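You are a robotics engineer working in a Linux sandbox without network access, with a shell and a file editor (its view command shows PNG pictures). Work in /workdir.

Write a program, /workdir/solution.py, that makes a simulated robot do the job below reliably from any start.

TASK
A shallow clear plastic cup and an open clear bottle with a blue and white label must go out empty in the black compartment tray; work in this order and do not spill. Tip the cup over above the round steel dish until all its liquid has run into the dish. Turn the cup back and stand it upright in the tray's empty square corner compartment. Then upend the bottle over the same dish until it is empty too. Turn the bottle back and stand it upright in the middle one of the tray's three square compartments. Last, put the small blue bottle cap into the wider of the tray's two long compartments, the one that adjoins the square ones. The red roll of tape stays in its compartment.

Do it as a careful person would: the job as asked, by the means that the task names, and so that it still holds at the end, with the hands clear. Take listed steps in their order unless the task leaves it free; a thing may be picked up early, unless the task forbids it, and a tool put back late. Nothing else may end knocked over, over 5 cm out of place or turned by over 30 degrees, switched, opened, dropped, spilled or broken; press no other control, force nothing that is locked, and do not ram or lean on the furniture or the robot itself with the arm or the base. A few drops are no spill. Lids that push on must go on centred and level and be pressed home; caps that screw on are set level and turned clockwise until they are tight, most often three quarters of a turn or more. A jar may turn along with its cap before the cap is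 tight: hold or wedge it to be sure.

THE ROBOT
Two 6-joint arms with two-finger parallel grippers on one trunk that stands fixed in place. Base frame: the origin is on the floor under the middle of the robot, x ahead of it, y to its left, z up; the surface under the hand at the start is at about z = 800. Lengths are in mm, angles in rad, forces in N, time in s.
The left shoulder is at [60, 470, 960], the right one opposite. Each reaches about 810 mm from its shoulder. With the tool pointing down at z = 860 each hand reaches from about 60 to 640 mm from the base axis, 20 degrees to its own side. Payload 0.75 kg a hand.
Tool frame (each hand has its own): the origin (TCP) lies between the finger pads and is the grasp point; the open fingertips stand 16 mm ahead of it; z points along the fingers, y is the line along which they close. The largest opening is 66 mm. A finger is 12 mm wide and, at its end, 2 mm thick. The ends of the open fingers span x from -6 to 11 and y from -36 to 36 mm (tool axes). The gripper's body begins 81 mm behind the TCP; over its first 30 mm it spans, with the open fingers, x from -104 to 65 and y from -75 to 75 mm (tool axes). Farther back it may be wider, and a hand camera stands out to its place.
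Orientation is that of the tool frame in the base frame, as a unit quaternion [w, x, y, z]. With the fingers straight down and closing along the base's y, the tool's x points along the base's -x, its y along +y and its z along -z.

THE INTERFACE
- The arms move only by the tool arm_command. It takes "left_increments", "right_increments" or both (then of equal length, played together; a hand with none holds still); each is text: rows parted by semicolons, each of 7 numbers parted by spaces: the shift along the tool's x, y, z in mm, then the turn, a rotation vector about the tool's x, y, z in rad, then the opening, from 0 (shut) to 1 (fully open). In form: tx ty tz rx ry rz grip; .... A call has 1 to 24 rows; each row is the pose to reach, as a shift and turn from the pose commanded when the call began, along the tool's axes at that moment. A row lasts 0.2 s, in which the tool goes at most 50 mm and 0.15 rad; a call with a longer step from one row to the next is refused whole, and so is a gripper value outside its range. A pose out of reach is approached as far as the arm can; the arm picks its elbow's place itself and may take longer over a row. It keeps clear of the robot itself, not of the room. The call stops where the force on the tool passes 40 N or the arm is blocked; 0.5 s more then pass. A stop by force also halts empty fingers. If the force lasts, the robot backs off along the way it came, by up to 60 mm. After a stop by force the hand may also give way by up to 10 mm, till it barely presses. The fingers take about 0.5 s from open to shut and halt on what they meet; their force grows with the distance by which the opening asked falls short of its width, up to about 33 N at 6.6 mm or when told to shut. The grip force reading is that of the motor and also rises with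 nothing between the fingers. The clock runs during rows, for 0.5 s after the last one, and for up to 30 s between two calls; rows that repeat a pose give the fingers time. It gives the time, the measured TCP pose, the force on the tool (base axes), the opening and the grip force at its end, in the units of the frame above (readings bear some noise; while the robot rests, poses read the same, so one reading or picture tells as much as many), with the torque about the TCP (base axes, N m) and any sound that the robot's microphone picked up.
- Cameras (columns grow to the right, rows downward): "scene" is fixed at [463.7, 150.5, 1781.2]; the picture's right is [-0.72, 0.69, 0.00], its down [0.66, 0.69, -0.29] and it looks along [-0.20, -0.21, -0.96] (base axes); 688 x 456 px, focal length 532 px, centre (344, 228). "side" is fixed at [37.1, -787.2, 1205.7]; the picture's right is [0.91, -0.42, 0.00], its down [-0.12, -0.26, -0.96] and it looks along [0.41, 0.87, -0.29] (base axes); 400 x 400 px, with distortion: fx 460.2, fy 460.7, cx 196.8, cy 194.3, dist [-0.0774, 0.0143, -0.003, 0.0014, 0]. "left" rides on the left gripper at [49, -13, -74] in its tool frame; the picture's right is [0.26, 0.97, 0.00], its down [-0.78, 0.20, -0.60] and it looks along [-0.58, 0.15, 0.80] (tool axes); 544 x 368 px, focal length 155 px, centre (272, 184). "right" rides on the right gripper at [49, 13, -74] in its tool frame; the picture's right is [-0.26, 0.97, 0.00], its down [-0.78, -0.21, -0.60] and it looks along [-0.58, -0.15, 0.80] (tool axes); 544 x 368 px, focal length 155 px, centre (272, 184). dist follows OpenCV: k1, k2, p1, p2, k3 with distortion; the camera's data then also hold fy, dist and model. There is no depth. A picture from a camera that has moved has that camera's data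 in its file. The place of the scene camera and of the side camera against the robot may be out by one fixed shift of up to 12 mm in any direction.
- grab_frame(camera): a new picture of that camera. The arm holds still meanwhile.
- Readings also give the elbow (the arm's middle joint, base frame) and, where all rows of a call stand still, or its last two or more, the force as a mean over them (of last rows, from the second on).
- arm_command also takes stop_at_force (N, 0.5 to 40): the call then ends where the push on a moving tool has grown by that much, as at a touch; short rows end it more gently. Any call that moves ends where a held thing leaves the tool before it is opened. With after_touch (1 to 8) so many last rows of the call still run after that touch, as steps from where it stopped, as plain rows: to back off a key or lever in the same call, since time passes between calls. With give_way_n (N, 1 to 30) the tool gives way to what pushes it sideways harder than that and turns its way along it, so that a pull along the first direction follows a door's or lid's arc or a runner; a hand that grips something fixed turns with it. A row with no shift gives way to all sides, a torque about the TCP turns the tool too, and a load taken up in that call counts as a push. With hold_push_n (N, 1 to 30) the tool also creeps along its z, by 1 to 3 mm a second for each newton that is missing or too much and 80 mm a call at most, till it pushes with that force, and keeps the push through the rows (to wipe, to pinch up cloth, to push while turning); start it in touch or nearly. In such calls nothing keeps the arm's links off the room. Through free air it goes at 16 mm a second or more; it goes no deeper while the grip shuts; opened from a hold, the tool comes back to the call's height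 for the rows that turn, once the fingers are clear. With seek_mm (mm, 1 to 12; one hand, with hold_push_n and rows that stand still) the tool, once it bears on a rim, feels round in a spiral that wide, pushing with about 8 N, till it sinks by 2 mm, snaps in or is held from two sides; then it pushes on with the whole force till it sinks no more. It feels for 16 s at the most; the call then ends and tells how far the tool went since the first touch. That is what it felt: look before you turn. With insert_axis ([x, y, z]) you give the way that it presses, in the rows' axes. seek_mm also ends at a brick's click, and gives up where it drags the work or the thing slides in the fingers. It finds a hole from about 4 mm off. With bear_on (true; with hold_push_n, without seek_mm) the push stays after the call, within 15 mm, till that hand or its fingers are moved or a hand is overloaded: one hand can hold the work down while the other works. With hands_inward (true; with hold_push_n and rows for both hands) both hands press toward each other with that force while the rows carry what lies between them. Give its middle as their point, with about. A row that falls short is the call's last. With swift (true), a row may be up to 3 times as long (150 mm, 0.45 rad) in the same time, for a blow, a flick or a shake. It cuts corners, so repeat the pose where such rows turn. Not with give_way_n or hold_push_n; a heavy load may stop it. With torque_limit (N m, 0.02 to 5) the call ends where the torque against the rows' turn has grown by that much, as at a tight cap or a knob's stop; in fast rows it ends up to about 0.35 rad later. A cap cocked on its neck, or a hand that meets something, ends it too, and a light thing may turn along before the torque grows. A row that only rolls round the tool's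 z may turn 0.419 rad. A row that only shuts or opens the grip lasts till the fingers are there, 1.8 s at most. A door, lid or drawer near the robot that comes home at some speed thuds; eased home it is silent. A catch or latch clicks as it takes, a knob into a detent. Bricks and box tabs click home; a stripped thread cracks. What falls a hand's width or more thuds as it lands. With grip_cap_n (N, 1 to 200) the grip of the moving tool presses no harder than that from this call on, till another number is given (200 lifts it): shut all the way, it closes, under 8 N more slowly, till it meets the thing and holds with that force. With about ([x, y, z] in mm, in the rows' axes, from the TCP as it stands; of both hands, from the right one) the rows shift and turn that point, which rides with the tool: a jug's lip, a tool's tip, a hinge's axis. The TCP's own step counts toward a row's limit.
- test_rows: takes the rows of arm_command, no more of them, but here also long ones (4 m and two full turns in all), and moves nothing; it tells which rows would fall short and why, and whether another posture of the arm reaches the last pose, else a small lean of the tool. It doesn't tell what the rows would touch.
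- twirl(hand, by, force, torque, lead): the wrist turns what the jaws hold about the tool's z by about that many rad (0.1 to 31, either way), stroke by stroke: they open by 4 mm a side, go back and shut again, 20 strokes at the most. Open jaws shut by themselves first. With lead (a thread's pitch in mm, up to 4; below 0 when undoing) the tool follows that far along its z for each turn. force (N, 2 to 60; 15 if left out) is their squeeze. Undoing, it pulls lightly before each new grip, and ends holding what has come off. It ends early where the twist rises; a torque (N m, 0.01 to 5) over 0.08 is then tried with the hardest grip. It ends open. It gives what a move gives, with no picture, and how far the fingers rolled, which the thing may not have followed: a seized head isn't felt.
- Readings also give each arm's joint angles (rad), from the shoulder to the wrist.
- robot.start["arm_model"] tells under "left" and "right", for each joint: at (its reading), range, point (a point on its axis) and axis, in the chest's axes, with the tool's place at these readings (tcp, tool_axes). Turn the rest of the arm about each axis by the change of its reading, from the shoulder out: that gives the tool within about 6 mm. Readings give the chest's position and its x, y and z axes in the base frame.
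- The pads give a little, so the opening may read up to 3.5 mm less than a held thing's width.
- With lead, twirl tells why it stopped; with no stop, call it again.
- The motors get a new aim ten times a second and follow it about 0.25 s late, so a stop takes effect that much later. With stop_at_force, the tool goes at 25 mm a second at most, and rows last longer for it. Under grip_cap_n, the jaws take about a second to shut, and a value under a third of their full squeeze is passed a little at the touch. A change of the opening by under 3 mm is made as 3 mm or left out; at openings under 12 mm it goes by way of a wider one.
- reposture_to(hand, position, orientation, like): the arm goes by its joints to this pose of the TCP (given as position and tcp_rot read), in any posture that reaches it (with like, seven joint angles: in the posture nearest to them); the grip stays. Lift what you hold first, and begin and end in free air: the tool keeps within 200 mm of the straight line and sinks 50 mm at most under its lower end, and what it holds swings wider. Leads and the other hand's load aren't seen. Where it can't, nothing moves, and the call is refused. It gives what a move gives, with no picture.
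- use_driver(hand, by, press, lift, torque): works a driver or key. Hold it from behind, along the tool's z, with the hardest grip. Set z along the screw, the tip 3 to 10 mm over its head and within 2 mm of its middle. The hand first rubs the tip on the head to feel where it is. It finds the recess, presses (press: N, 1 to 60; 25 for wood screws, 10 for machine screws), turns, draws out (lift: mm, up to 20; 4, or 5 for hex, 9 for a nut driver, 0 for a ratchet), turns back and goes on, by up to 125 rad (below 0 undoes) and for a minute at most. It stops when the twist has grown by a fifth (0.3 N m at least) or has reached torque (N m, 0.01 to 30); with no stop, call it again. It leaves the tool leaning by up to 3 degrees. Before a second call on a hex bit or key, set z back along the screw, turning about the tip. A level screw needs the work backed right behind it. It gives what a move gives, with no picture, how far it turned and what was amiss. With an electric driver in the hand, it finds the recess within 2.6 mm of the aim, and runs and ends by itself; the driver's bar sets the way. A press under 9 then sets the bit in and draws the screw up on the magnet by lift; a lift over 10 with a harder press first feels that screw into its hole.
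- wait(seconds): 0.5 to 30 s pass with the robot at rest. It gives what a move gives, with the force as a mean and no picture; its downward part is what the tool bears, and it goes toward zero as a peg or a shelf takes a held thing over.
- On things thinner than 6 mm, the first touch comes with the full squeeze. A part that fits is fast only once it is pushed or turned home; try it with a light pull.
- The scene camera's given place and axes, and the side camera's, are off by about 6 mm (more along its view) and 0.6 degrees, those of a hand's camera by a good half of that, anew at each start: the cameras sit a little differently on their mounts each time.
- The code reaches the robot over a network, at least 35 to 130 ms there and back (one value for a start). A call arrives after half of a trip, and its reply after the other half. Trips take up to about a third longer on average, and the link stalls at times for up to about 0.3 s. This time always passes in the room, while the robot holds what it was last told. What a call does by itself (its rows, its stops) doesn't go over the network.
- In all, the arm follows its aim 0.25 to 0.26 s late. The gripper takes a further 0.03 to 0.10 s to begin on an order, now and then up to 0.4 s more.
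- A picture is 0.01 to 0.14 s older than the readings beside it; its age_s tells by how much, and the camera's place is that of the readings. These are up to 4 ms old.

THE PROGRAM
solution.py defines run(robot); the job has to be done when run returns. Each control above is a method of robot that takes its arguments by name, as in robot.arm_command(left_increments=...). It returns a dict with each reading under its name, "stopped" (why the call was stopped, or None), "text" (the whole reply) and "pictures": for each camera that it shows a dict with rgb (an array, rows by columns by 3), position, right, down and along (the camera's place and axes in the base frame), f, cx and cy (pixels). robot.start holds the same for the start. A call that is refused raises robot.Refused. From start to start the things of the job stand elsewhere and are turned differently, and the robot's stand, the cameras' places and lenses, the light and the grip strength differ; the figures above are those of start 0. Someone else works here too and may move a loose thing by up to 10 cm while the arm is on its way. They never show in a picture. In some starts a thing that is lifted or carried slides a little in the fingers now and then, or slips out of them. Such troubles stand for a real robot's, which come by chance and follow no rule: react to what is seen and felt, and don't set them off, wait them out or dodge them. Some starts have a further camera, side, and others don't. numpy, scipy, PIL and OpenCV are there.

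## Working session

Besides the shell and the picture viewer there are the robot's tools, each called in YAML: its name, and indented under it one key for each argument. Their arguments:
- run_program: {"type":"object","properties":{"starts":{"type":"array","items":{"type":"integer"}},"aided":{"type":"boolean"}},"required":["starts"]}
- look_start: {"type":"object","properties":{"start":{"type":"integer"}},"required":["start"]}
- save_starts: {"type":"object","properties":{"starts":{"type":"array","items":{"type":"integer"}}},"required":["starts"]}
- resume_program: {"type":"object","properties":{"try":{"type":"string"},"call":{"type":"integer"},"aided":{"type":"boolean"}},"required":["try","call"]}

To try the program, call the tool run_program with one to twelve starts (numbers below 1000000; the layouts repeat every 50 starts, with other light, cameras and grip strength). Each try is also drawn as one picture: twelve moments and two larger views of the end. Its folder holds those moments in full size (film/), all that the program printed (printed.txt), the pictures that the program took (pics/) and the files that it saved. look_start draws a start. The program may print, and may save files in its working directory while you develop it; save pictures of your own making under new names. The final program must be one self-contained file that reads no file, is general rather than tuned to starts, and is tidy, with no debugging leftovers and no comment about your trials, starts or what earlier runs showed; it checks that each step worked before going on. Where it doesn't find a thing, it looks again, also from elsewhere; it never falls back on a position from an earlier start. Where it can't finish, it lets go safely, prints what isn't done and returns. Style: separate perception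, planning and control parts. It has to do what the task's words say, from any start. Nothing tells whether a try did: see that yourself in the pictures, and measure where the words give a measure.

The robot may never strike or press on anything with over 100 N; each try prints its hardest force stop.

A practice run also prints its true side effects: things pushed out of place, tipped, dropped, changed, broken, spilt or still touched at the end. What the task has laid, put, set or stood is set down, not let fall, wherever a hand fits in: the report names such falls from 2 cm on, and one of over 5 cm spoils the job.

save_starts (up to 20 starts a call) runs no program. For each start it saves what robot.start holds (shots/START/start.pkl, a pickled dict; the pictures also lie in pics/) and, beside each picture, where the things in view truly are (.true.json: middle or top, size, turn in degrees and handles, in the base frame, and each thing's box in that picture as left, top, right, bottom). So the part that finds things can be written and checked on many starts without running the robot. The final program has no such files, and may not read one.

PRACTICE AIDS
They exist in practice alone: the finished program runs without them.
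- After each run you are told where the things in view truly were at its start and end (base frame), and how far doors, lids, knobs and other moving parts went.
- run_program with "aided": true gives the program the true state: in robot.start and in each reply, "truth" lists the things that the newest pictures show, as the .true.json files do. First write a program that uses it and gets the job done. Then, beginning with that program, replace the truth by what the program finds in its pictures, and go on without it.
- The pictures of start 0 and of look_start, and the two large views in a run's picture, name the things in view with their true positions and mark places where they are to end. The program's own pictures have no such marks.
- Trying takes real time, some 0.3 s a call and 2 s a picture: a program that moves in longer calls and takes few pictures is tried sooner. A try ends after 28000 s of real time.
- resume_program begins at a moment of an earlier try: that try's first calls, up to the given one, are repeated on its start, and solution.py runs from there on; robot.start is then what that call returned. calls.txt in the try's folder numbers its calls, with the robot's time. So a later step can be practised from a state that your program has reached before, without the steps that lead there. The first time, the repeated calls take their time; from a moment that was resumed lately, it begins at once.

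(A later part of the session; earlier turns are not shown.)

```bash
cd /workdir; ls; ls dev; wc -l dev/src/*; cat dev/build.sh; cat dev/faults.py; cat dev/inj.py
```

```text
dev
pics
runs
shots
solution.py
src
start0
a1.py
a10.py
a11.py
a12.py
a13.py
a2.py
a3.py
a4.py
a5.py
a6.py
a7.py
a8.py
a9.py
bm.py
build.sh
c1.py
c2.py
c3.py
cal0.pkl
cal1.pkl
calib.py
calib2.py
cq.py
crop.py
d0.txt
d1.py
d1.txt
d2.py
e1.py
e10.py
e11.py
e12.py
e13.py
e2.py
e3.py
e4.py
e5.py
e6.py
e7.py
e8.py
e9.py
ed.py
faults.py
fit0.py
ih.py
inj.py
k1.py
lg.py
lib0.py
m1.png
m2.png
m3.png
mont.py
ms.py
o5.pkl
off.py
opt.py
pics.py
pl1.py
pl2.py
poses1.pkl
poses2.pkl
rp.py
s1.py
sh.py
sl.py
sq.py
src_012
tab.py
tl.py
tl2.py
wrap.py
zm.py
#!/bin/bash
cd /workdir; cat src/p[0-9]*.py > solution.py; [ "$1" = final ] || cat dev/wrap.py dev/opt.py >> solution.py; python -c "import solution" && wc -l solution.py
TODO = {
 2: [('errand cup', _shift('cup', (-15, 12))), ('gripped bottle', _shift('dish', (14, -14))), ('errand bottle', _shift('bottle', (18, 10))), ('errand cap', _shift('cap', (-12, 14)))],
 5: [('goal cup', 1, offset_goal('cup', (3, -12))), ('goal cap', 1, offset_goal('cap', (40, 0)))],
 6: [('errand cup', 20, late('cup', (12, 10))), ('gripped cup', _shift('tray', (-12, 10))), ('errand bottle', 20, late('bottle', (-10, 12))), ('errand cap', 20, late('cap', (10, -10)))],
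 8: [('tilt', 20, drop(.9)), ('gripped bottle', 1, slide((0, 0, 22)))],
 9: [('goal cup', 1, offset_goal('cup', (14, 0))), ('gripped cap', 20, drop(.85))],
}.get(START, [])

# ---- fault injection (development only) ----
_note, _fol, PENDING = note, Arm.follow, []
def _shift(name, v):
    def act(*_): DEV['est'].bases[name] = shifted(DEV['est'].bases[name], [*v, 0]); _note('INJ shift', name, *v)
    return act
def _raw_jaws(arm, gap, rows=5):
    arm.gap = gap; arm.rest(rows * .2)
def stay(arm, path, a, k):
    """the thing stays behind at the lift"""
    _note('INJ stay'); _raw_jaws(arm, min(66, arm.width + 14)); _fol(arm, path, *a, **k); _raw_jaws(arm, 0, 7)
def drop(share):
    def act(arm, path, a, k):
        n = max(int(share * len(path)), 1); _fol(arm, path[:n], *a, **k); _note('INJ drop', arm.tool[:3, 3])
        _raw_jaws(arm, min(66, arm.width + 20)); _raw_jaws(arm, 0, 7); raise Trouble('injected: it left the tool')
    return act
def slide(mm):
    def act(arm, path, a, k):
        _note('INJ slide', mm); _raw_jaws(arm, min(66, arm.width + 12))
        _fol(arm, straight_path(arm.hand, arm.joints, shifted(arm.tool, np.array(mm, float)))[1:], .4); _raw_jaws(arm, 0, 7); _fol(arm, path[-1:], *a, **k)
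    return act
def late(name, v):
    def act(arm, path, a, k): _fol(arm, path, *a, **k); DEV['after_look'] = _shift(name, v)
    return act
_conf = Job.confirm
def _c(s, *a, **k):
    _conf(s, *a, **k); DEV.pop('after_look', lambda: 0)()
Job.confirm = _c
def note(*a):
    _note(*a)
    for f in TODO:
        if LOG[-1].get('text', '').startswith(f[0]):
            TODO.remove(f)
            if len(f) == 2: f[1]()
            else: PENDING.append([f[1], f[2]])
            break
def _f(arm, path, *a, **k):
    if PENDING and len(path) >= PENDING[0][0]: return PENDING.pop(0)[1](arm, path, a, k)
    _fol(arm, path, *a, **k)
Arm.follow = _f
def offset_goal(name, v):
    """set the thing down this far off its goal, once, and skip the check"""
    def act(arm, path, a, k):
        _note('INJ offgoal', *v); job = DEV['job']; e = DEV['est']
        e.bases['tray'] = shifted(e.bases['tray'], [*v, 0]); look, job.eyes.look = job.eyes.look, lambda c, w=(), search=False: set(w)
        rel = job.release
        def release(n):
            job.release = rel; job.eyes.look = look
            e.bases['tray'] = shifted(e.bases['tray'], [-v[0], -v[1], 0]); rel(n)
        job.release = release
        _fol(arm, path, *a, **k)
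    return act
_ji = Job.__init__
def _j(s, robot): _ji(s, robot); DEV['job'] = s
Job.__init__ = _jwc: 'dev/src/*': No such file or directory
```

```bash
cd /workdir/dev; cat src/p7_control.py; cat wrap.py
```

```text
# ---- development only ----
import pickle, traceback
LOG, DEV = [], {}
def note(*a): LOG.append(dict(call='note', text=' '.join(str(np.round(x, 2)) if isinstance(x, (float, np.ndarray)) else str(x) for x in a)))
def snap(*cams):
    for c in cams:
        try: DEV['robot'].grab_frame(camera=c)
        except Exception: pass
class Logged:
    def __init__(s, robot):
        s._r, s.Refused = robot, robot.Refused
        s.start = s._add('start', {}, robot.start)
    def _add(s, name, kw, r):
        d = {k: v for k, v in r.items() if k not in ('pictures', 'arm_model')}
        d['call'], d['kw'] = name, kw
        if name in ('start', 'grab_frame'):
            d['pictures'] = {c: dict(p, rgb=cv2.imencode('.png', p['rgb'])[1]) for c, p in r['pictures'].items()}
        if 'est' in DEV and name == 'grab_frame': d['est'] = copy.deepcopy(DEV['est'].__dict__)
        LOG.append(d)
        return {k: v for k, v in r.items() if k != 'truth'}
    def __getattr__(s, name):
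        return lambda **kw: s._add(name, kw, getattr(s._r, name)(**kw))
_init, _follow, _run = Estimate.__init__, Arm.follow, run
def _i(s, start): _init(s, start); DEV['est'] = s
def logged(s, picture, m):
    [d for d in LOG if d['call'] == 'grab_frame' and picture.camera in d['pictures']][-1].update(post=copy.deepcopy(s.estimate.__dict__), match=dict(m._asdict(), mean=0, covariance=0))
def _w(s, path, *a, **k):
    _follow(s, path, *a, **k); LOG[-1].update(hand=s.hand, miss=path[-1] - s.joints, off=s.tool[:3, 3] - forward(s.hand, path[-1])[:3, 3], goal=path[-1])
Estimate.__init__, Arm.follow = _i, _w
def run(robot):
    DEV['robot'] = Logged(robot)
    try: _run(DEV['robot'])
    except Exception: print(traceback.format_exc()[-900:])
    finally: pickle.dump(LOG, open('log.pkl', 'wb'))
import os, re
START = int((re.findall(r'start(\d+)', os.getcwd()) or [-1])[-1])cat: src/p7_control.py: No such file or directory
```

```bash
cd /workdir/dev; cat src/p8_job.py
```

```text
cat: src/p8_job.py: No such file or directory
```

```bash
cd /workdir; wc -l src/*; cat src/p7_control.py
```

```text
  227 src/p1_kin.py
  181 src/p2_shapes.py
  314 src/p3_percept.py
   88 src/p4_find.py
  142 src/p5_eyes.py
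  398 src/p6_plan.py
  112 src/p7_control.py
  350 src/p8_job.py
 1812 total


# ======================================================================================
# Control
# ======================================================================================

class Arm:
    """Moves one arm along true joint angles, making up for its offsets, its sag and its friction."""

    SAG = np.array([0, 4.1, 1.4, 15, 9, 0]) * 1e-3          # rad per N m
    DRAG = np.array([3, 0, 0, 2, 3.5, 3.5]) * 1e-3          # rad
    LOAD_DRAG = np.array([0, 3.1, 2.0, 0, 0, 0]) * 1e-3     # rad per N m
    NEAR_ENOUGH = np.array([1, 1, 1.5, 4, 3, 5]) * 1e-3     # rad

    def __init__(self, robot, estimate, hand):
        self.robot, self.estimate, self.hand = robot, estimate, hand
        self.gap, self.trims = FULL_GAP, np.zeros((3, 6))
        self.command = self.read_pose(robot.start)

    def read_pose(self, reply):
        w, x, y, z = reply[self.hand + "_tcp_rot"]
        return pose(reply[self.hand + "_position"], Rotation.from_quat([x, y, z, w]).as_matrix())

    @property
    def joints(self):
        return self.estimate.true_joints(self.hand)

    @property
    def tool(self):
        return self.estimate.frame(self.hand)

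    @property
    def width(self):
        return self.estimate.gaps[self.hand]

    def call(self, control, command, **arguments):
        """Call one of the robot's controls, which leaves the arm commanded to this pose."""
        try:
            reply = control(**arguments)
        except self.robot.Refused as refusal:
            raise Trouble("the %s arm refused: %s" % (self.hand, refusal)) from refusal
        self.estimate.note(reply)
        self.command = self.read_pose(reply) if reply["stopped"] else command
        if reply["stopped"]:
            raise Trouble("the %s arm was stopped: %s" % (self.hand, reply["stopped"]))

    def reposture(self, joints):
        """Let the robot find its own way to a posture; for use in free air."""
        tool = forward(self.hand, joints)
        x, y, z, w = Rotation.from_matrix(tool[:3, :3]).as_quat().tolist()
        self.call(self.robot.reposture_to, tool, hand=self.hand, position=tool[:3, 3].tolist(),
                  orientation=[w, x, y, z], like=np.insert(joints, 2, 0).tolist())

    def send(self, poses):
        """Command these poses, one to a row, with more rows where a step would be too long."""
        rows = [self.command]
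        for aim in poses:
            distance, angle = apart(rows[-1], aim)
            rows += list(blend(rows[-1], aim, np.linspace(0, 1, 2 + int(max(distance / 48, angle / 0.14)))[1:]))
        for first in range(1, len(rows), 24):
            steps = inverse(self.command) @ np.array(rows[first:first + 24])
            numbers = np.c_[steps[:, :3, 3], turn_vector(steps[:, :3, :3]), np.full(len(steps), self.gap / FULL_GAP)]
            text = "; ".join(" ".join("%.5f" % number for number in row) for row in numbers)
            self.call(self.robot.arm_command, rows[first + len(steps) - 1], **{self.hand + "_increments": text})

    def paced(self, path, speed):
        """The joint angles for each row along a path, with a gentle start and end."""
        tools = forward(self.hand, path)
        distances, angles = apart(tools[1:], tools[:-1])
        rows = np.max([distances / 30, angles / 0.1, np.abs(np.diff(path, axis=0)).max(1) / 0.12], 0) / speed
        marks = np.r_[0, np.cumsum(rows + 1e-6)]
        shares = np.linspace(0, 1, 3 + int(1.3 * marks[-1]))[1:]
        shares = shares - 0.5 * np.sin(2 * np.pi * shares) / (2 * np.pi)
        return np.stack([np.interp(shares * marks[-1], marks, column) for column in path.T], 1)

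    def commands(self, aims):
        """The poses to command for these joint angles, and the way in which each joint moves last."""
        commands, reached = [], self.joints
        for aim in aims:
            ways = np.where(np.abs(aim - reached) > self.NEAR_ENOUGH, np.sign(aim - reached), 0).astype(int)
            reached = np.where(ways != 0, aim, reached)
            loads = joint_loads(self.hand, aim)
            lead = ways * (self.DRAG + self.LOAD_DRAG * np.abs(loads)) - self.SAG * loads + self.trims[ways, range(6)]
            commands.append(aim - self.estimate.offsets(self.hand) + lead)
        return forward(self.hand, np.array(commands)), ways

    def follow(self, path, speed=1.0, touching=False):
        """Go along a path of joint angles. Unless something is touched, learn from how far short it falls."""
        poses, ways = self.commands(self.paced(np.array([self.joints, *path]), speed))
        self.send([*poses, poses[-1]])
        miss = reach(self.hand, forward(self.hand, path[-1]), self.joints) - self.joints
        if np.abs(miss).max() > 0.15:
            raise Trouble("the %s arm didn't get to its aim" % self.hand)
        if not touching:
            self.trims[ways, range(6)] = np.clip(self.trims[ways, range(6)] + 0.6 * miss * (ways != 0), -0.01, 0.01)

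    def go(self, tool, speed=0.4, tolerance=1.6, touching=False):
        """Go straight to a tool pose, and correct until it is reached."""
        for _ in range(1 if touching else 4):
            self.follow(straight_path(self.hand, self.joints, tool)[1:], speed, touching)
            distance, angle = apart(self.tool, tool)
            if distance < tolerance and angle < 0.02 * tolerance:
                break

    def rest(self, seconds=0.2):
        """Hold still, with the joints' friction unloaded."""
        poses, _ = self.commands([self.joints])
        self.send([poses[0]] * round(seconds / 0.2))

    def jaws(self, gap):
        self.gap = gap
        self.rest(1.4)
```

```bash
cd /workdir; cat src/p8_job.py
```

```text
# ======================================================================================
# The job
# ======================================================================================

ORDER = ("cup", "bottle", "cap")
ATTEMPTS = 10
GRIP_WIDTHS = {"cup": (1.0, 9.0), "bottle": (44.0, 58.0), "cap": (19.0, 31.0)}
MOST_SLIDES = {"cup": 5.0, "bottle": 8.0, "cap": 5.0}


class Job:
    def __init__(self, robot):
        self.eyes = Eyes(robot)
        self.estimate = self.eyes.estimate
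        self.arms = {hand: Arm(robot, self.estimate, hand) for hand in HANDS}
        self.arm, self.grip = None, None    # the working arm and its grip
        self.origin = None                  # where it took what it holds: the thing's pose, and its joint angles
        self.way_out = None                 # while its fingers are among things, the way to draw them out
        self.spots = np.zeros((0, 3))       # bare places on the bench
        self.failures = []                  # hands and grips with which something went wrong
        self.troubled, self.seated, self.done = False, False, set()

    def obstacles(self, arm):
        return Obstacles(self.estimate, arm.hand, self.arms[other_hand(arm.hand)].joints)

    def held(self, name):
        """The pose of the held thing in the tool frame."""
        return self.estimate.relative(name, self.arm.hand)

    def tips(self, arm):
        name = self.estimate.held_by(arm.hand)
        return tip_balls(max(arm.gap, arm.width), name, self.held(name) if name else None)

    def holds(self, name):
        low, high = GRIP_WIDTHS[name]
        return self.arm.gap == 0 and low < self.arm.width < high

    def has_slid(self, name):
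        """Whether the held thing has slid so far that it had better be taken anew."""
        now, taken = inverse(self.held(name)), inverse(self.grip.thing)
        slid = now[2, 3] - taken[2, 3] > MOST_SLIDES[name] or apart(now, taken)[1] > 0.25
        return slid and len(self.failures) < 4

    def check_hold(self, name):
        if not self.holds(name):
            raise Trouble("the %s isn't in the fingers" % name)

    def travel(self, arm, joints):
        """Go through free air to a posture, with any held thing upright."""
        name = self.estimate.held_by(arm.hand)
        axis = self.held(name)[:3, 2] if name else None
        path = plan_transit(self.obstacles(arm), arm.joints, joints, self.tips(arm), axis)
        self.way_out = None
        arm.follow(path[1:], 0.7 if name in self.eyes.full else 1.0)
        if name:
            self.check_hold(name)

    def unseen(self, names, twice=False):
        """Those of the things that neither the hand's camera nor the one above shows where they should be."""
        missing, lost = set(names), set(self.eyes.lost)
        for camera in ("scene", self.arm.hand) if twice else (self.arm.hand, "scene"):
            if missing or twice:
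                missing -= self.eyes.look(camera, names if twice else missing)
        if self.eyes.lost - lost:
            raise Trouble("the %s has been moved" % " and the ".join(self.eyes.lost - lost))
        return missing

    def confirm(self, *names, twice=False):
        """Make sure that these things are where they are thought to be, if need be from a step back."""
        arm, joints = self.arm, self.arm.joints
        missing = self.unseen(names, twice)
        if not missing:
            return
        note("aside", *missing)
        if self.way_out is None:
            self.travel(arm, aside_posture(self.obstacles(arm), joints, self.tips(arm)))
        else:
            arm.go(shifted(arm.tool, 35 * self.way_out), tolerance=5)
        missing = self.unseen(missing)
        if missing:
            self.eyes.lost |= {name for name in missing if self.estimate.stands(name)}
            raise Trouble("the %s isn't where it was" % " and the ".join(missing))
        if self.way_out is None:
            self.travel(arm, joints)

    def survey(self, needed):
        """Find all things from above, and the needed ones from elsewhere if that fails."""
        picture = self.eyes.picture("scene")
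        missing = set(needed) - self.eyes.fit(picture, THINGS, search=True)
        self.spots = bare_spots(self.estimate, picture)
        for arm in self.arms.values():
            if missing and not self.estimate.held_by(arm.hand):
                note("lookout", arm.hand, *missing)
                self.eyes.look(arm.hand)
                for posture in LOOKOUTS:
                    if missing:
                        self.travel(arm, posture)
                        missing -= self.eyes.look(arm.hand, missing, search=True)
                self.travel(arm, PARK)
        if missing:
            raise Trouble("the %s isn't to be seen" % " and the ".join(missing))

    def approach(self, name, hand, grip):
        """Bring a hand to a thing, and correct its aim at each station."""
        estimate, arm = self.estimate, self.arms[hand]
        self.arm, self.grip = arm, grip
        note("errand", name, hand, np.degrees(np.arcsin(-grip.thing[2, 2])))
        self.eyes.look(hand)
        plan = plan_pick(self.obstacles(arm), name, estimate.frame(name), grip)
        if np.isinf(plan.cost):
            raise Trouble("the %s hand can't get at the %s" % (hand, name))
        spin = inverse(estimate.frame(name)) @ plan.tool[-1] @ grip.thing

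        def aim(station):
            return estimate.frame(name) @ spin @ pose(station) @ inverse(grip.thing)

        self.travel(arm, plan.joints[0])
        self.confirm(name, twice=True)
        arm.jaws(grip.gap)
        self.way_out = unit(plan.tool[1, :3, 3] - plan.tool[-1, :3, 3])
        for station in grip.approach[1:]:
            arm.go(aim(station))
            self.confirm(name)
        arm.go(aim(grip.approach[-1]))

    def pick(self, name):
        eyes = self.eyes
        hand, grip = choose_grip(self.estimate, name, eyes.tape_end, name in eyes.full, self.spots, self.failures)
        self.approach(name, hand, grip)
        arm = self.arm
        arm.jaws(0)
        note("gripped", name, arm.width)
        self.check_hold(name)
        foot = self.estimate.frame(name)[:3, 3]
        eyes.take(name, hand, grip.thing)
        eyes.look(hand, [name])
        self.origin, self.way_out = (pose(foot, self.estimate.frame(name)[:3, :3]), arm.joints), Z
        arm.go(shifted(arm.tool, 30 * Z), tolerance=5)
        self.check_hold(name)
        self.confirm(name)

    def pour(self, name):
        """Empty the held thing into the dish. False if that can't be done as it is held."""
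        estimate, arm = self.estimate, self.arm
        for _ in range(4):
            thing, dish = self.held(name), estimate.frame("dish")[:3, 3]
            plan = plan_pour(self.obstacles(arm), name, dish, thing)
            if np.isinf(plan.cost) or self.has_slid(name):
                return False
            self.travel(arm, plan.joints[0])
            self.confirm(name, "dish", twice=True)
            slide, twist = apart(thing, self.held(name))
            if slide < 4 and twist < 0.08 and np.linalg.norm(dish - estimate.frame("dish")[:3, 3]) < 4:
                break
        else:
            raise Trouble("the %s can't be lined up with the dish" % name)
        tilts = tilt(plan.tool @ thing)
        first = max(np.argmax(tilts > POURS[name].runs_from), 1)
        speeds = np.where((tilts > POURS[name].runs_from) & (tilts < POURS[name].runs_to), POUR_SPEEDS[name], 0.8)
        note("pour", name, plan.cost, np.degrees(tilts[-1]))
        try:
            arm.follow(plan.joints[:first], 0.8)
            arm.follow(plan.joints[first:], speeds[first:])
            arm.rest(3)
            self.eyes.look(arm.hand, [name])
            note("tilt", np.degrees(tilt(estimate.frame(name))))
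            if self.holds(name) and tilt(estimate.frame(name)) > FULL_TILTS[name].min() - 0.15:
                self.eyes.full.discard(name)
        finally:
            arm.follow(plan.joints[np.abs(plan.joints - arm.joints).sum(1).argmin()::-1], 0.8)
        self.check_hold(name)
        if name in self.eyes.full:
            raise Trouble("the %s wasn't tipped far enough" % name)
        self.confirm(name)
        return True

    def place(self, name, base, goals):
        """Set the held thing down on the tray or the bench, at one of goals(thing). False if none can be reached."""
        estimate, arm, watched = self.estimate, self.arm, {name, base} - {"bench"}
        for _ in range(3):
            thing, before = self.held(name), estimate.frame(base)
            plan = plan_place(self.obstacles(arm), name, *goals(thing), thing)
            if np.isinf(plan.cost):
                return False
            goal = inverse(before) @ plan.tool[-1] @ thing
            self.travel(arm, plan.joints[0])
            self.confirm(*watched, twice=True)
            if np.all(np.less(apart(thing, self.held(name)), (4, 0.12))):
                break

        def aim(up):
            return shifted(estimate.frame(base) @ goal, up * Z) @ inverse(self.held(name))

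        note("goal", name, goal[:3, 3])
        self.way_out = Z
        for height in (42, 22):
            arm.go(aim(max(height - goal[2, 3], 7)))
            self.check_hold(name)
            self.confirm(*watched, twice=height > 30)
        arm.go(aim(0), touching=name == "bottle" or goal[2, 3] < 7)
        self.eyes.look(arm.hand, [name])
        place = estimate.relative(name, base)
        note("release", name, place[:3, 3] - goal[:3, 3], np.degrees(tilt(place) - tilt(goal)))
        if (place[2, 3] > goal[2, 3] + 7 or tilt(place) > tilt(goal) + 0.15) and len(self.failures) < 4:
            raise Trouble("the %s has caught on something" % name)
        self.release(name)
        return True

    def seat_cup(self):
        """The cup is a tight fit and may catch on the tray's walls: press it lightly onto the floor."""
        self.approach("cup", *choose_press(self.estimate, self.failures))
        arm = self.arm
        depth = PRESS_FROM + self.estimate.relative("cup", "tray")[2, 3] - TRAY_FLOOR + PRESS_BEYOND
        arm.go(shifted(arm.tool, -depth * Z), touching=True)
        snap(arm.hand)
        self.seated = True
        self.eyes.set_down("cup", 2)
        self.withdraw()

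    def put_back(self, name):
        """Set the held thing down where it was taken from."""
        arm, (frame, joints) = self.arm, self.origin
        tool = frame @ inverse(self.held(name))
        self.failures.append((arm.hand, self.grip.name))
        if apart(arm.tool, tool)[0] > 35:
            self.travel(arm, reach(arm.hand, shifted(tool, 30 * Z), joints))
        self.way_out = Z
        arm.go(tool, touching=True)
        self.release(name)

    def release(self, name):
        self.way_out = self.estimate.frame(name)[:3, :3] @ unit(self.grip.approach[1])
        self.eyes.set_down(name, 3)
        self.seated = self.seated and name != "cup"
        self.arm.jaws(RELEASE_GAPS[name])
        self.withdraw()

    def withdraw(self):
        """Back the empty hand out the way it came, and park it."""
        arm = self.arm
        if self.way_out is not None:
            arm.go(shifted(arm.tool, 65 * self.way_out), tolerance=8)
            self.eyes.look(arm.hand)
        self.travel(arm, PARK)
        arm.jaws(FULL_GAP)
        self.arm = None

    def recover(self):
        """After a trouble, get the working arm out of the way, with whatever it still holds."""
        estimate, arm = self.estimate, self.arm
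        name = estimate.held_by(arm.hand)
        self.failures.append((arm.hand, self.grip.name))
        arm.rest()
        if name and not self.holds(name):
            self.eyes.set_down(name, 15)
        self.eyes.look("scene", THINGS, search=True)
        if estimate.held_by(arm.hand):
            arm.go(shifted(arm.tool, 40 * Z), tolerance=8)
            self.travel(arm, waiting_posture(arm.hand, self.held(name)))
        else:
            if arm.gap == 0:
                arm.jaws(self.grip.gap)
            self.way_out = Z if self.way_out is None else self.way_out
            self.withdraw()

    def deliver(self, name):
        """Empty the held thing and set it in the tray, or else set it where it can be taken anew."""
        estimate, tape_end = self.estimate, self.eyes.tape_end
        if name not in self.eyes.full or self.pour(name):
            if self.place(name, "tray", lambda thing: tray_goals(name, estimate.frame("tray"), tape_end, thing)):
                return
        if not self.has_slid(name):
            goals = bench_goals(stopovers(estimate, name, tape_end, self.spots))
            if self.place(name, "bench", lambda thing: goals):
                return
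        note("putback", name)
        self.put_back(name)

    def attempt(self, name):
        """Carry on with a thing from wherever it is now. True once it is seen in its place."""
        estimate, eyes = self.estimate, self.eyes
        full, held = name in eyes.full, estimate.is_held(name)
        self.survey(["tray"] + ["dish"] * full + [name] * (not held))
        if not held:
            if in_compartment(name, estimate.relative(name, "tray"), eyes.tape_end) and not full:
                if name != "cup" or self.seated:
                    return True
                self.seat_cup()
                return False
            self.pick(name)
            if self.has_slid(name):
                note("slid", name)
                self.put_back(name)
                return False
        self.deliver(name)
        return False

    def put_away(self, name):
        self.done.discard(name)
        self.failures.clear()
        for _ in range(ATTEMPTS):
            try:
                if self.troubled and self.arm:
                    self.recover()
                self.troubled = False
                if self.attempt(name):
                    self.done.add(name)
                    return True
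            except Trouble as trouble:
                print("%s: %s" % (name, trouble))
                note("TROUBLE", trouble)
                self.troubled = True
        return False

    def give_up(self):
        """Set down what is still held, and get the hand clear."""
        for _ in range(3):
            try:
                if self.arm:
                    self.recover()
                if self.arm:
                    self.put_back(self.estimate.held_by(self.arm.hand))
            except Trouble as trouble:
                print(trouble)

    def run(self):
        for hand in HANDS[::-1]:
            try:
                self.arms[hand].reposture(PARK)
            except Trouble:
                self.arms[hand].follow([PARK])
        # The second round finds each thing in its place, or mends what a later step has upset.
        if not all(self.put_away(name) for name in 2 * ORDER):
            self.give_up()

    def report(self):
        left = ["empty the " + name for name in ORDER if name in self.eyes.full]
        left += ["put the %s in its compartment" % name for name in ORDER if name not in self.done]
        print("Not done: %s." % "; ".join(left) if left else "Done.")


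def run(robot):
    job = Job(robot)
    try:
        job.run()
    except Trouble as trouble:
        print(trouble)
    job.report()
```

```bash
cd /workdir/dev; export OMP_NUM_THREADS=1 OPENBLAS_NUM_THREADS=1; python tl.py 015; cat lg.py; ls ../runs | tail -8; cat ../runs/*015*start5/printed.txt; cat ../runs/*015*start8/printed.txt
```

```text
start2 |14 cup r60 <15 INJ shift cup -15 12> <21 loosened cup 0.07 0.98> p0.78/115 let@67 -39,74,29t1 |73 cup r90 <87 MOVED tray[1 2 0]t0> |95 bottle r23 <96 INJ shift bottle 18 10> <102 loosened bottle 0.1 0.97> <113 INJ shift dish 14 -14> <121 loosened dish 0.08 0.86> p2.9/139 let@152 -38,1,79t2 |161 cap r67 <162 INJ shift cap -12 14> let@207 20,-49,13t3 || END -37,76,24t5 -40,4,78t0 19,-49,12t0
start5 |14 cup l60 p2.11/115 <55 INJ offgoal 3 -12> <57 MOVED tray[ 2 -7  0]t0> <61 MOVED tray[ 1 -5  0]t0> let@66 -39,73,35t4 |73 cup r90 <87 MOVED tray[1 2 0]t0> |95 bottle r23 <116 STOP stopped in row 5 (right hand): the held thing left the tool; the commanded pose is now the measured > <117 TROUBLE the right arm was stopped: stopped in row 5 (right hand): the > let@120 -70,271,75t1 |129 bottle r23 <133 TROUBLE the right arm didn't get to its aim> <137 TROUBLE the right arm didn't get to its aim> <149 TROUBLE the right arm didn't get to its aim> |160 bottle l23 p2.9/138 let@209 -40,0,78t1 |217 cap r74 <234 TROUBLE the right arm didn't get to its aim> |246 cap r67 <255 TROUBLE the dish has been moved> |270 cap r74 <294 TROUBLE the cap isn't in the fingers> let@297 105,249,8t0 <299 TROUBLE the right arm didn't get to its aim> |311 cap r67 <346 INJ offgoal 40 0> <351 MOVED tray[30 -1  0]t0> <351 MOVED cup[22 -4  0]t2> <351 MOVED bottle[30 -5  0]t0> <352 MOVED tray[2 1 0]t0> let@357 20,-80,13t4 <357 MOVED tray[ 7 -7  0]t0> <358 MOVED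 tray[ 4 -7  0]t0> <358 MOVED cup[ 13 -13   0]t4> <358 MOVED bottle[ 12 -12   0]t0> || END -37,77,25t4 -40,0,78t0 19,-78,12t0
start6 |14 cup l45 <21 INJ shift cup 12 10> <32 INJ shift tray -12 10> <36 TROUBLE no clear way for the left arm> <40 loosened tray 0.16 1.0> <52 aside dish> <62 aside dish> p1.74/115 <84 loosened bottle 0.38 0.48> let@96 -38,76,28t1 |103 cup r90 |124 bottle l23 <131 INJ shift bottle -10 12> p2.92/138 let@174 -36,3,84t3 |182 cap l90 <187 INJ shift cap 10 -10> let@215 -48,279,8t1 |221 cap r60 let@263 17,-60,14t8 || END -39,75,22t2 -37,6,78t0 18,-60,12t0
start8 |14 cup l53 p0.69/115 <51 INJ drop [314.23 -88.07 895.26]> let@52 -41,68,77t2 <54 TROUBLE injected: it left the tool> |64 cup r90 <90 loosened cup 0.4 1.0> |91 cup l60 let@126 -38,74,30t1 |133 cup r90 <148 MOVED tray[1 3 0]t0> |157 bottle l23 <173 INJ slide (0, 0, 22)> let@174 -38,74,30t1 <182 STOP stopped in row 6 (left hand): the held thing left the tool; the commanded pose is now the measured o> <182 MOVED bottle[-37 -41   1]t3> <183 TROUBLE the left arm was stopped: stopped in row 6 (left hand): the he> <191 TROUBLE the left arm didn't get to its aim> <195 TROUBLE the left arm didn't get to its aim> <206 TROUBLE the left arm didn't get to its aim> <209 STOP stopped in row 6 (left hand): the force on the tool passed its limit at 40 N (the readings are from > <209 MOVED tray[ 29 -43   0]t0> <209 MOVED dish[9 8 0]t0> <209 MOVED cup[ 52 -35   3]t18> <210 TROUBLE the left arm was stopped: stopped in row 6 (left hand): the fo> <217 loosened dish 0.36 0.64> <226 TROUBLE the left arm didn't get to its aim> <234 TROUBLE the left arm didn't get to its aim> <239 TROUBLE the left arm didn't get to its aim> <243 TROUBLE the left arm didn't get to its aim> <247 TROUBLE the left arm didn't get to its aim>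 || END -36,73,29t18 -80,353,74t0 1,289,8t0
start9 |14 cup l60 p2.29/115 <50 INJ offgoal 14 0> <59 MOVED tray[ 1 -2  0]t0> <64 TROUBLE the cup has caught on something> <71 loosened tray 0.32 1.0> let@82 -38,78,33t5 <82 MOVED tray[-1  2  0]t0> |89 cup r90 <104 MOVED tray[1 4 0]t0> |112 bottle r23 p2.88/138 let@165 -38,2,81t1 |173 cap r67 <197 INJ drop [401.53 -97.32 911.27]> let@198 60,124,101t4 <200 TROUBLE injected: it left the tool> |214 cap l67 <237 TROUBLE the cap isn't in the fingers> let@240 163,282,14t90 <249 loosened cap 0.52 0.58> |250 cap l60 <269 aside cap> <280 slid cap> let@282 165,283,14t89 |288 cap l74 <302 aside cap> <311 aside cap> let@341 90,290,15t99 <352 lookout left cap> |362 cap r60 <380 aside cap> <391 slid cap> let@394 87,290,14t91 <405 lookout left cap> |412 cap r67 <418 loosened cap 0.5 0.83> <430 TROUBLE the dish has been moved> <446 loosened cap 0.42 0.58> |447 cap r60 <462 aside cap> let@494 25,-71,18t90 || END -41,77,25t5 -37,2,78t0 26,-70,18t90
from off import *
def load(run):
    f=glob.glob(f'/workdir/runs/{run}/log.pkl') or glob.glob(f'/workdir/runs/{run}*/log.pkl'); L=pickle.load(open(sorted(f)[-1],'rb'))
    for d in L:
        for p in d.get('pictures',{}).values(): p['rgb']=cv2.imdecode(p['rgb'],1)
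    return L
def est(d):
    e=Estimate.__new__(Estimate); e.__dict__=copy.deepcopy(d); return e
def tru(d): return {k:t for k,n in NAMES.items() for t in d.get('truth',[]) if t['name']==n}
def listing(L,a=0,b=9999,moves=True):
    for i,d in enumerate(L):
        if not a<=i<=b: continue
        if d['call']=='note': print(i,'##',d['text'])
        elif d['call']=='grab_frame':
            c=list(d['pictures'])[0]
            if 'post' in d:
                e=est(d['post']); T=tru(d); m=d['match']; s=''
                for k in THINGS:
                    if k in m['shares']:
                        s+=f" {k} {m['shares'][k]:.2f}/{m['counts'][k]}"
                        if k in T: s+=str((apply(e.frame(k),np.array([[0,0,T[k]['size'][2]/2]]))[0]-T[k]['centre']).round().astype(int)).replace('  ',' ')
                print(i,c,s, '%.2f'%m['shares'][c] if c in m['shares'] else '')
        elif 'miss' in d and moves: print(i,'  t%.0f'%d['t'],d['hand'][0],d['off'].round(1),(d['miss']*1e3).round().astype(int),'F%.0f'%np.linalg.norm(d[d['hand']+'_wrist_force']),'g%.1f'%d[d['hand']+'_finger_gap'])
        if d.get('stopped'): print(i,'STOP',d['stopped'])
def overlay(d,z=1.4,gamma=1.):
    c,p=list(d['pictures'].items())[0]; rgb=np.uint8(255*(p['rgb']/255.)**gamma)
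    if c=='side' or 'post' not in d: return cv2.resize(rgb,None,fx=z,fy=z,interpolation=cv2.INTER_CUBIC)
    e=est(d['post']); return draw(Matcher(e,Picture(c,p),list(d['match']['shares'])),rgb,z)
def show(L,idx,n=3,z=0.95,raw=False,gamma=1.,crop=None):
    ims=[]
    for i in idx:
        d=L[i]; im=overlay({'pictures':d['pictures']} if raw else d,z,gamma)
        if crop: im=np.ascontiguousarray(im[int(crop[1]*z):int(crop[3]*z),int(crop[0]*z):int(crop[2]*z)])
        cv2.putText(im,str(i),(3,16),0,.6,(255,0,0),2); ims.append(im)
    mont(ims,n)
def pics(L,cam): return [i for i,d in enumerate(L) if d['call']=='grab_frame' and cam in d['pictures']]
if __name__=='__main__':
    L=load(sys.argv[1]); listing(L,*map(int,sys.argv[2:]))
014_start3
014_start4
014_start7
015_start2
015_start5
015_start6
015_start8
015_start9
bottle: the right arm was stopped: stopped in row 5 (right hand): the held thing left the tool; the commanded pose is now the measured one
bottle: the right arm didn't get to its aim
bottle: the right arm didn't get to its aim
bottle: the right arm didn't get to its aim
cap: the right arm didn't get to its aim
cap: the dish has been moved
cap: the cap isn't in the fingers
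cap: the right arm didn't get to its aim
Done.
cup: injected: it left the tool
bottle: the left arm was stopped: stopped in row 6 (left hand): the held thing left the tool; the commanded pose is now the measured one
bottle: the left arm didn't get to its aim
bottle: the left arm didn't get to its aim
bottle: the left arm didn't get to its aim
bottle: the left arm was stopped: stopped in row 6 (left hand): the force on the tool passed its limit at 40 N (the readings are from after the stop); the commanded pose is now the measured one
bottle: the left arm didn't get to its aim
bottle: the left arm didn't get to its aim
bottle: the left arm didn't get to its aim
bottle: the left arm didn't get to its aim
bottle: the left arm didn't get to its aim
the left arm didn't get to its aim
the left arm didn't get to its aim
no clear way for the left arm
Not done: empty the bottle; put the bottle in its compartment; put the cap in its compartment.
```

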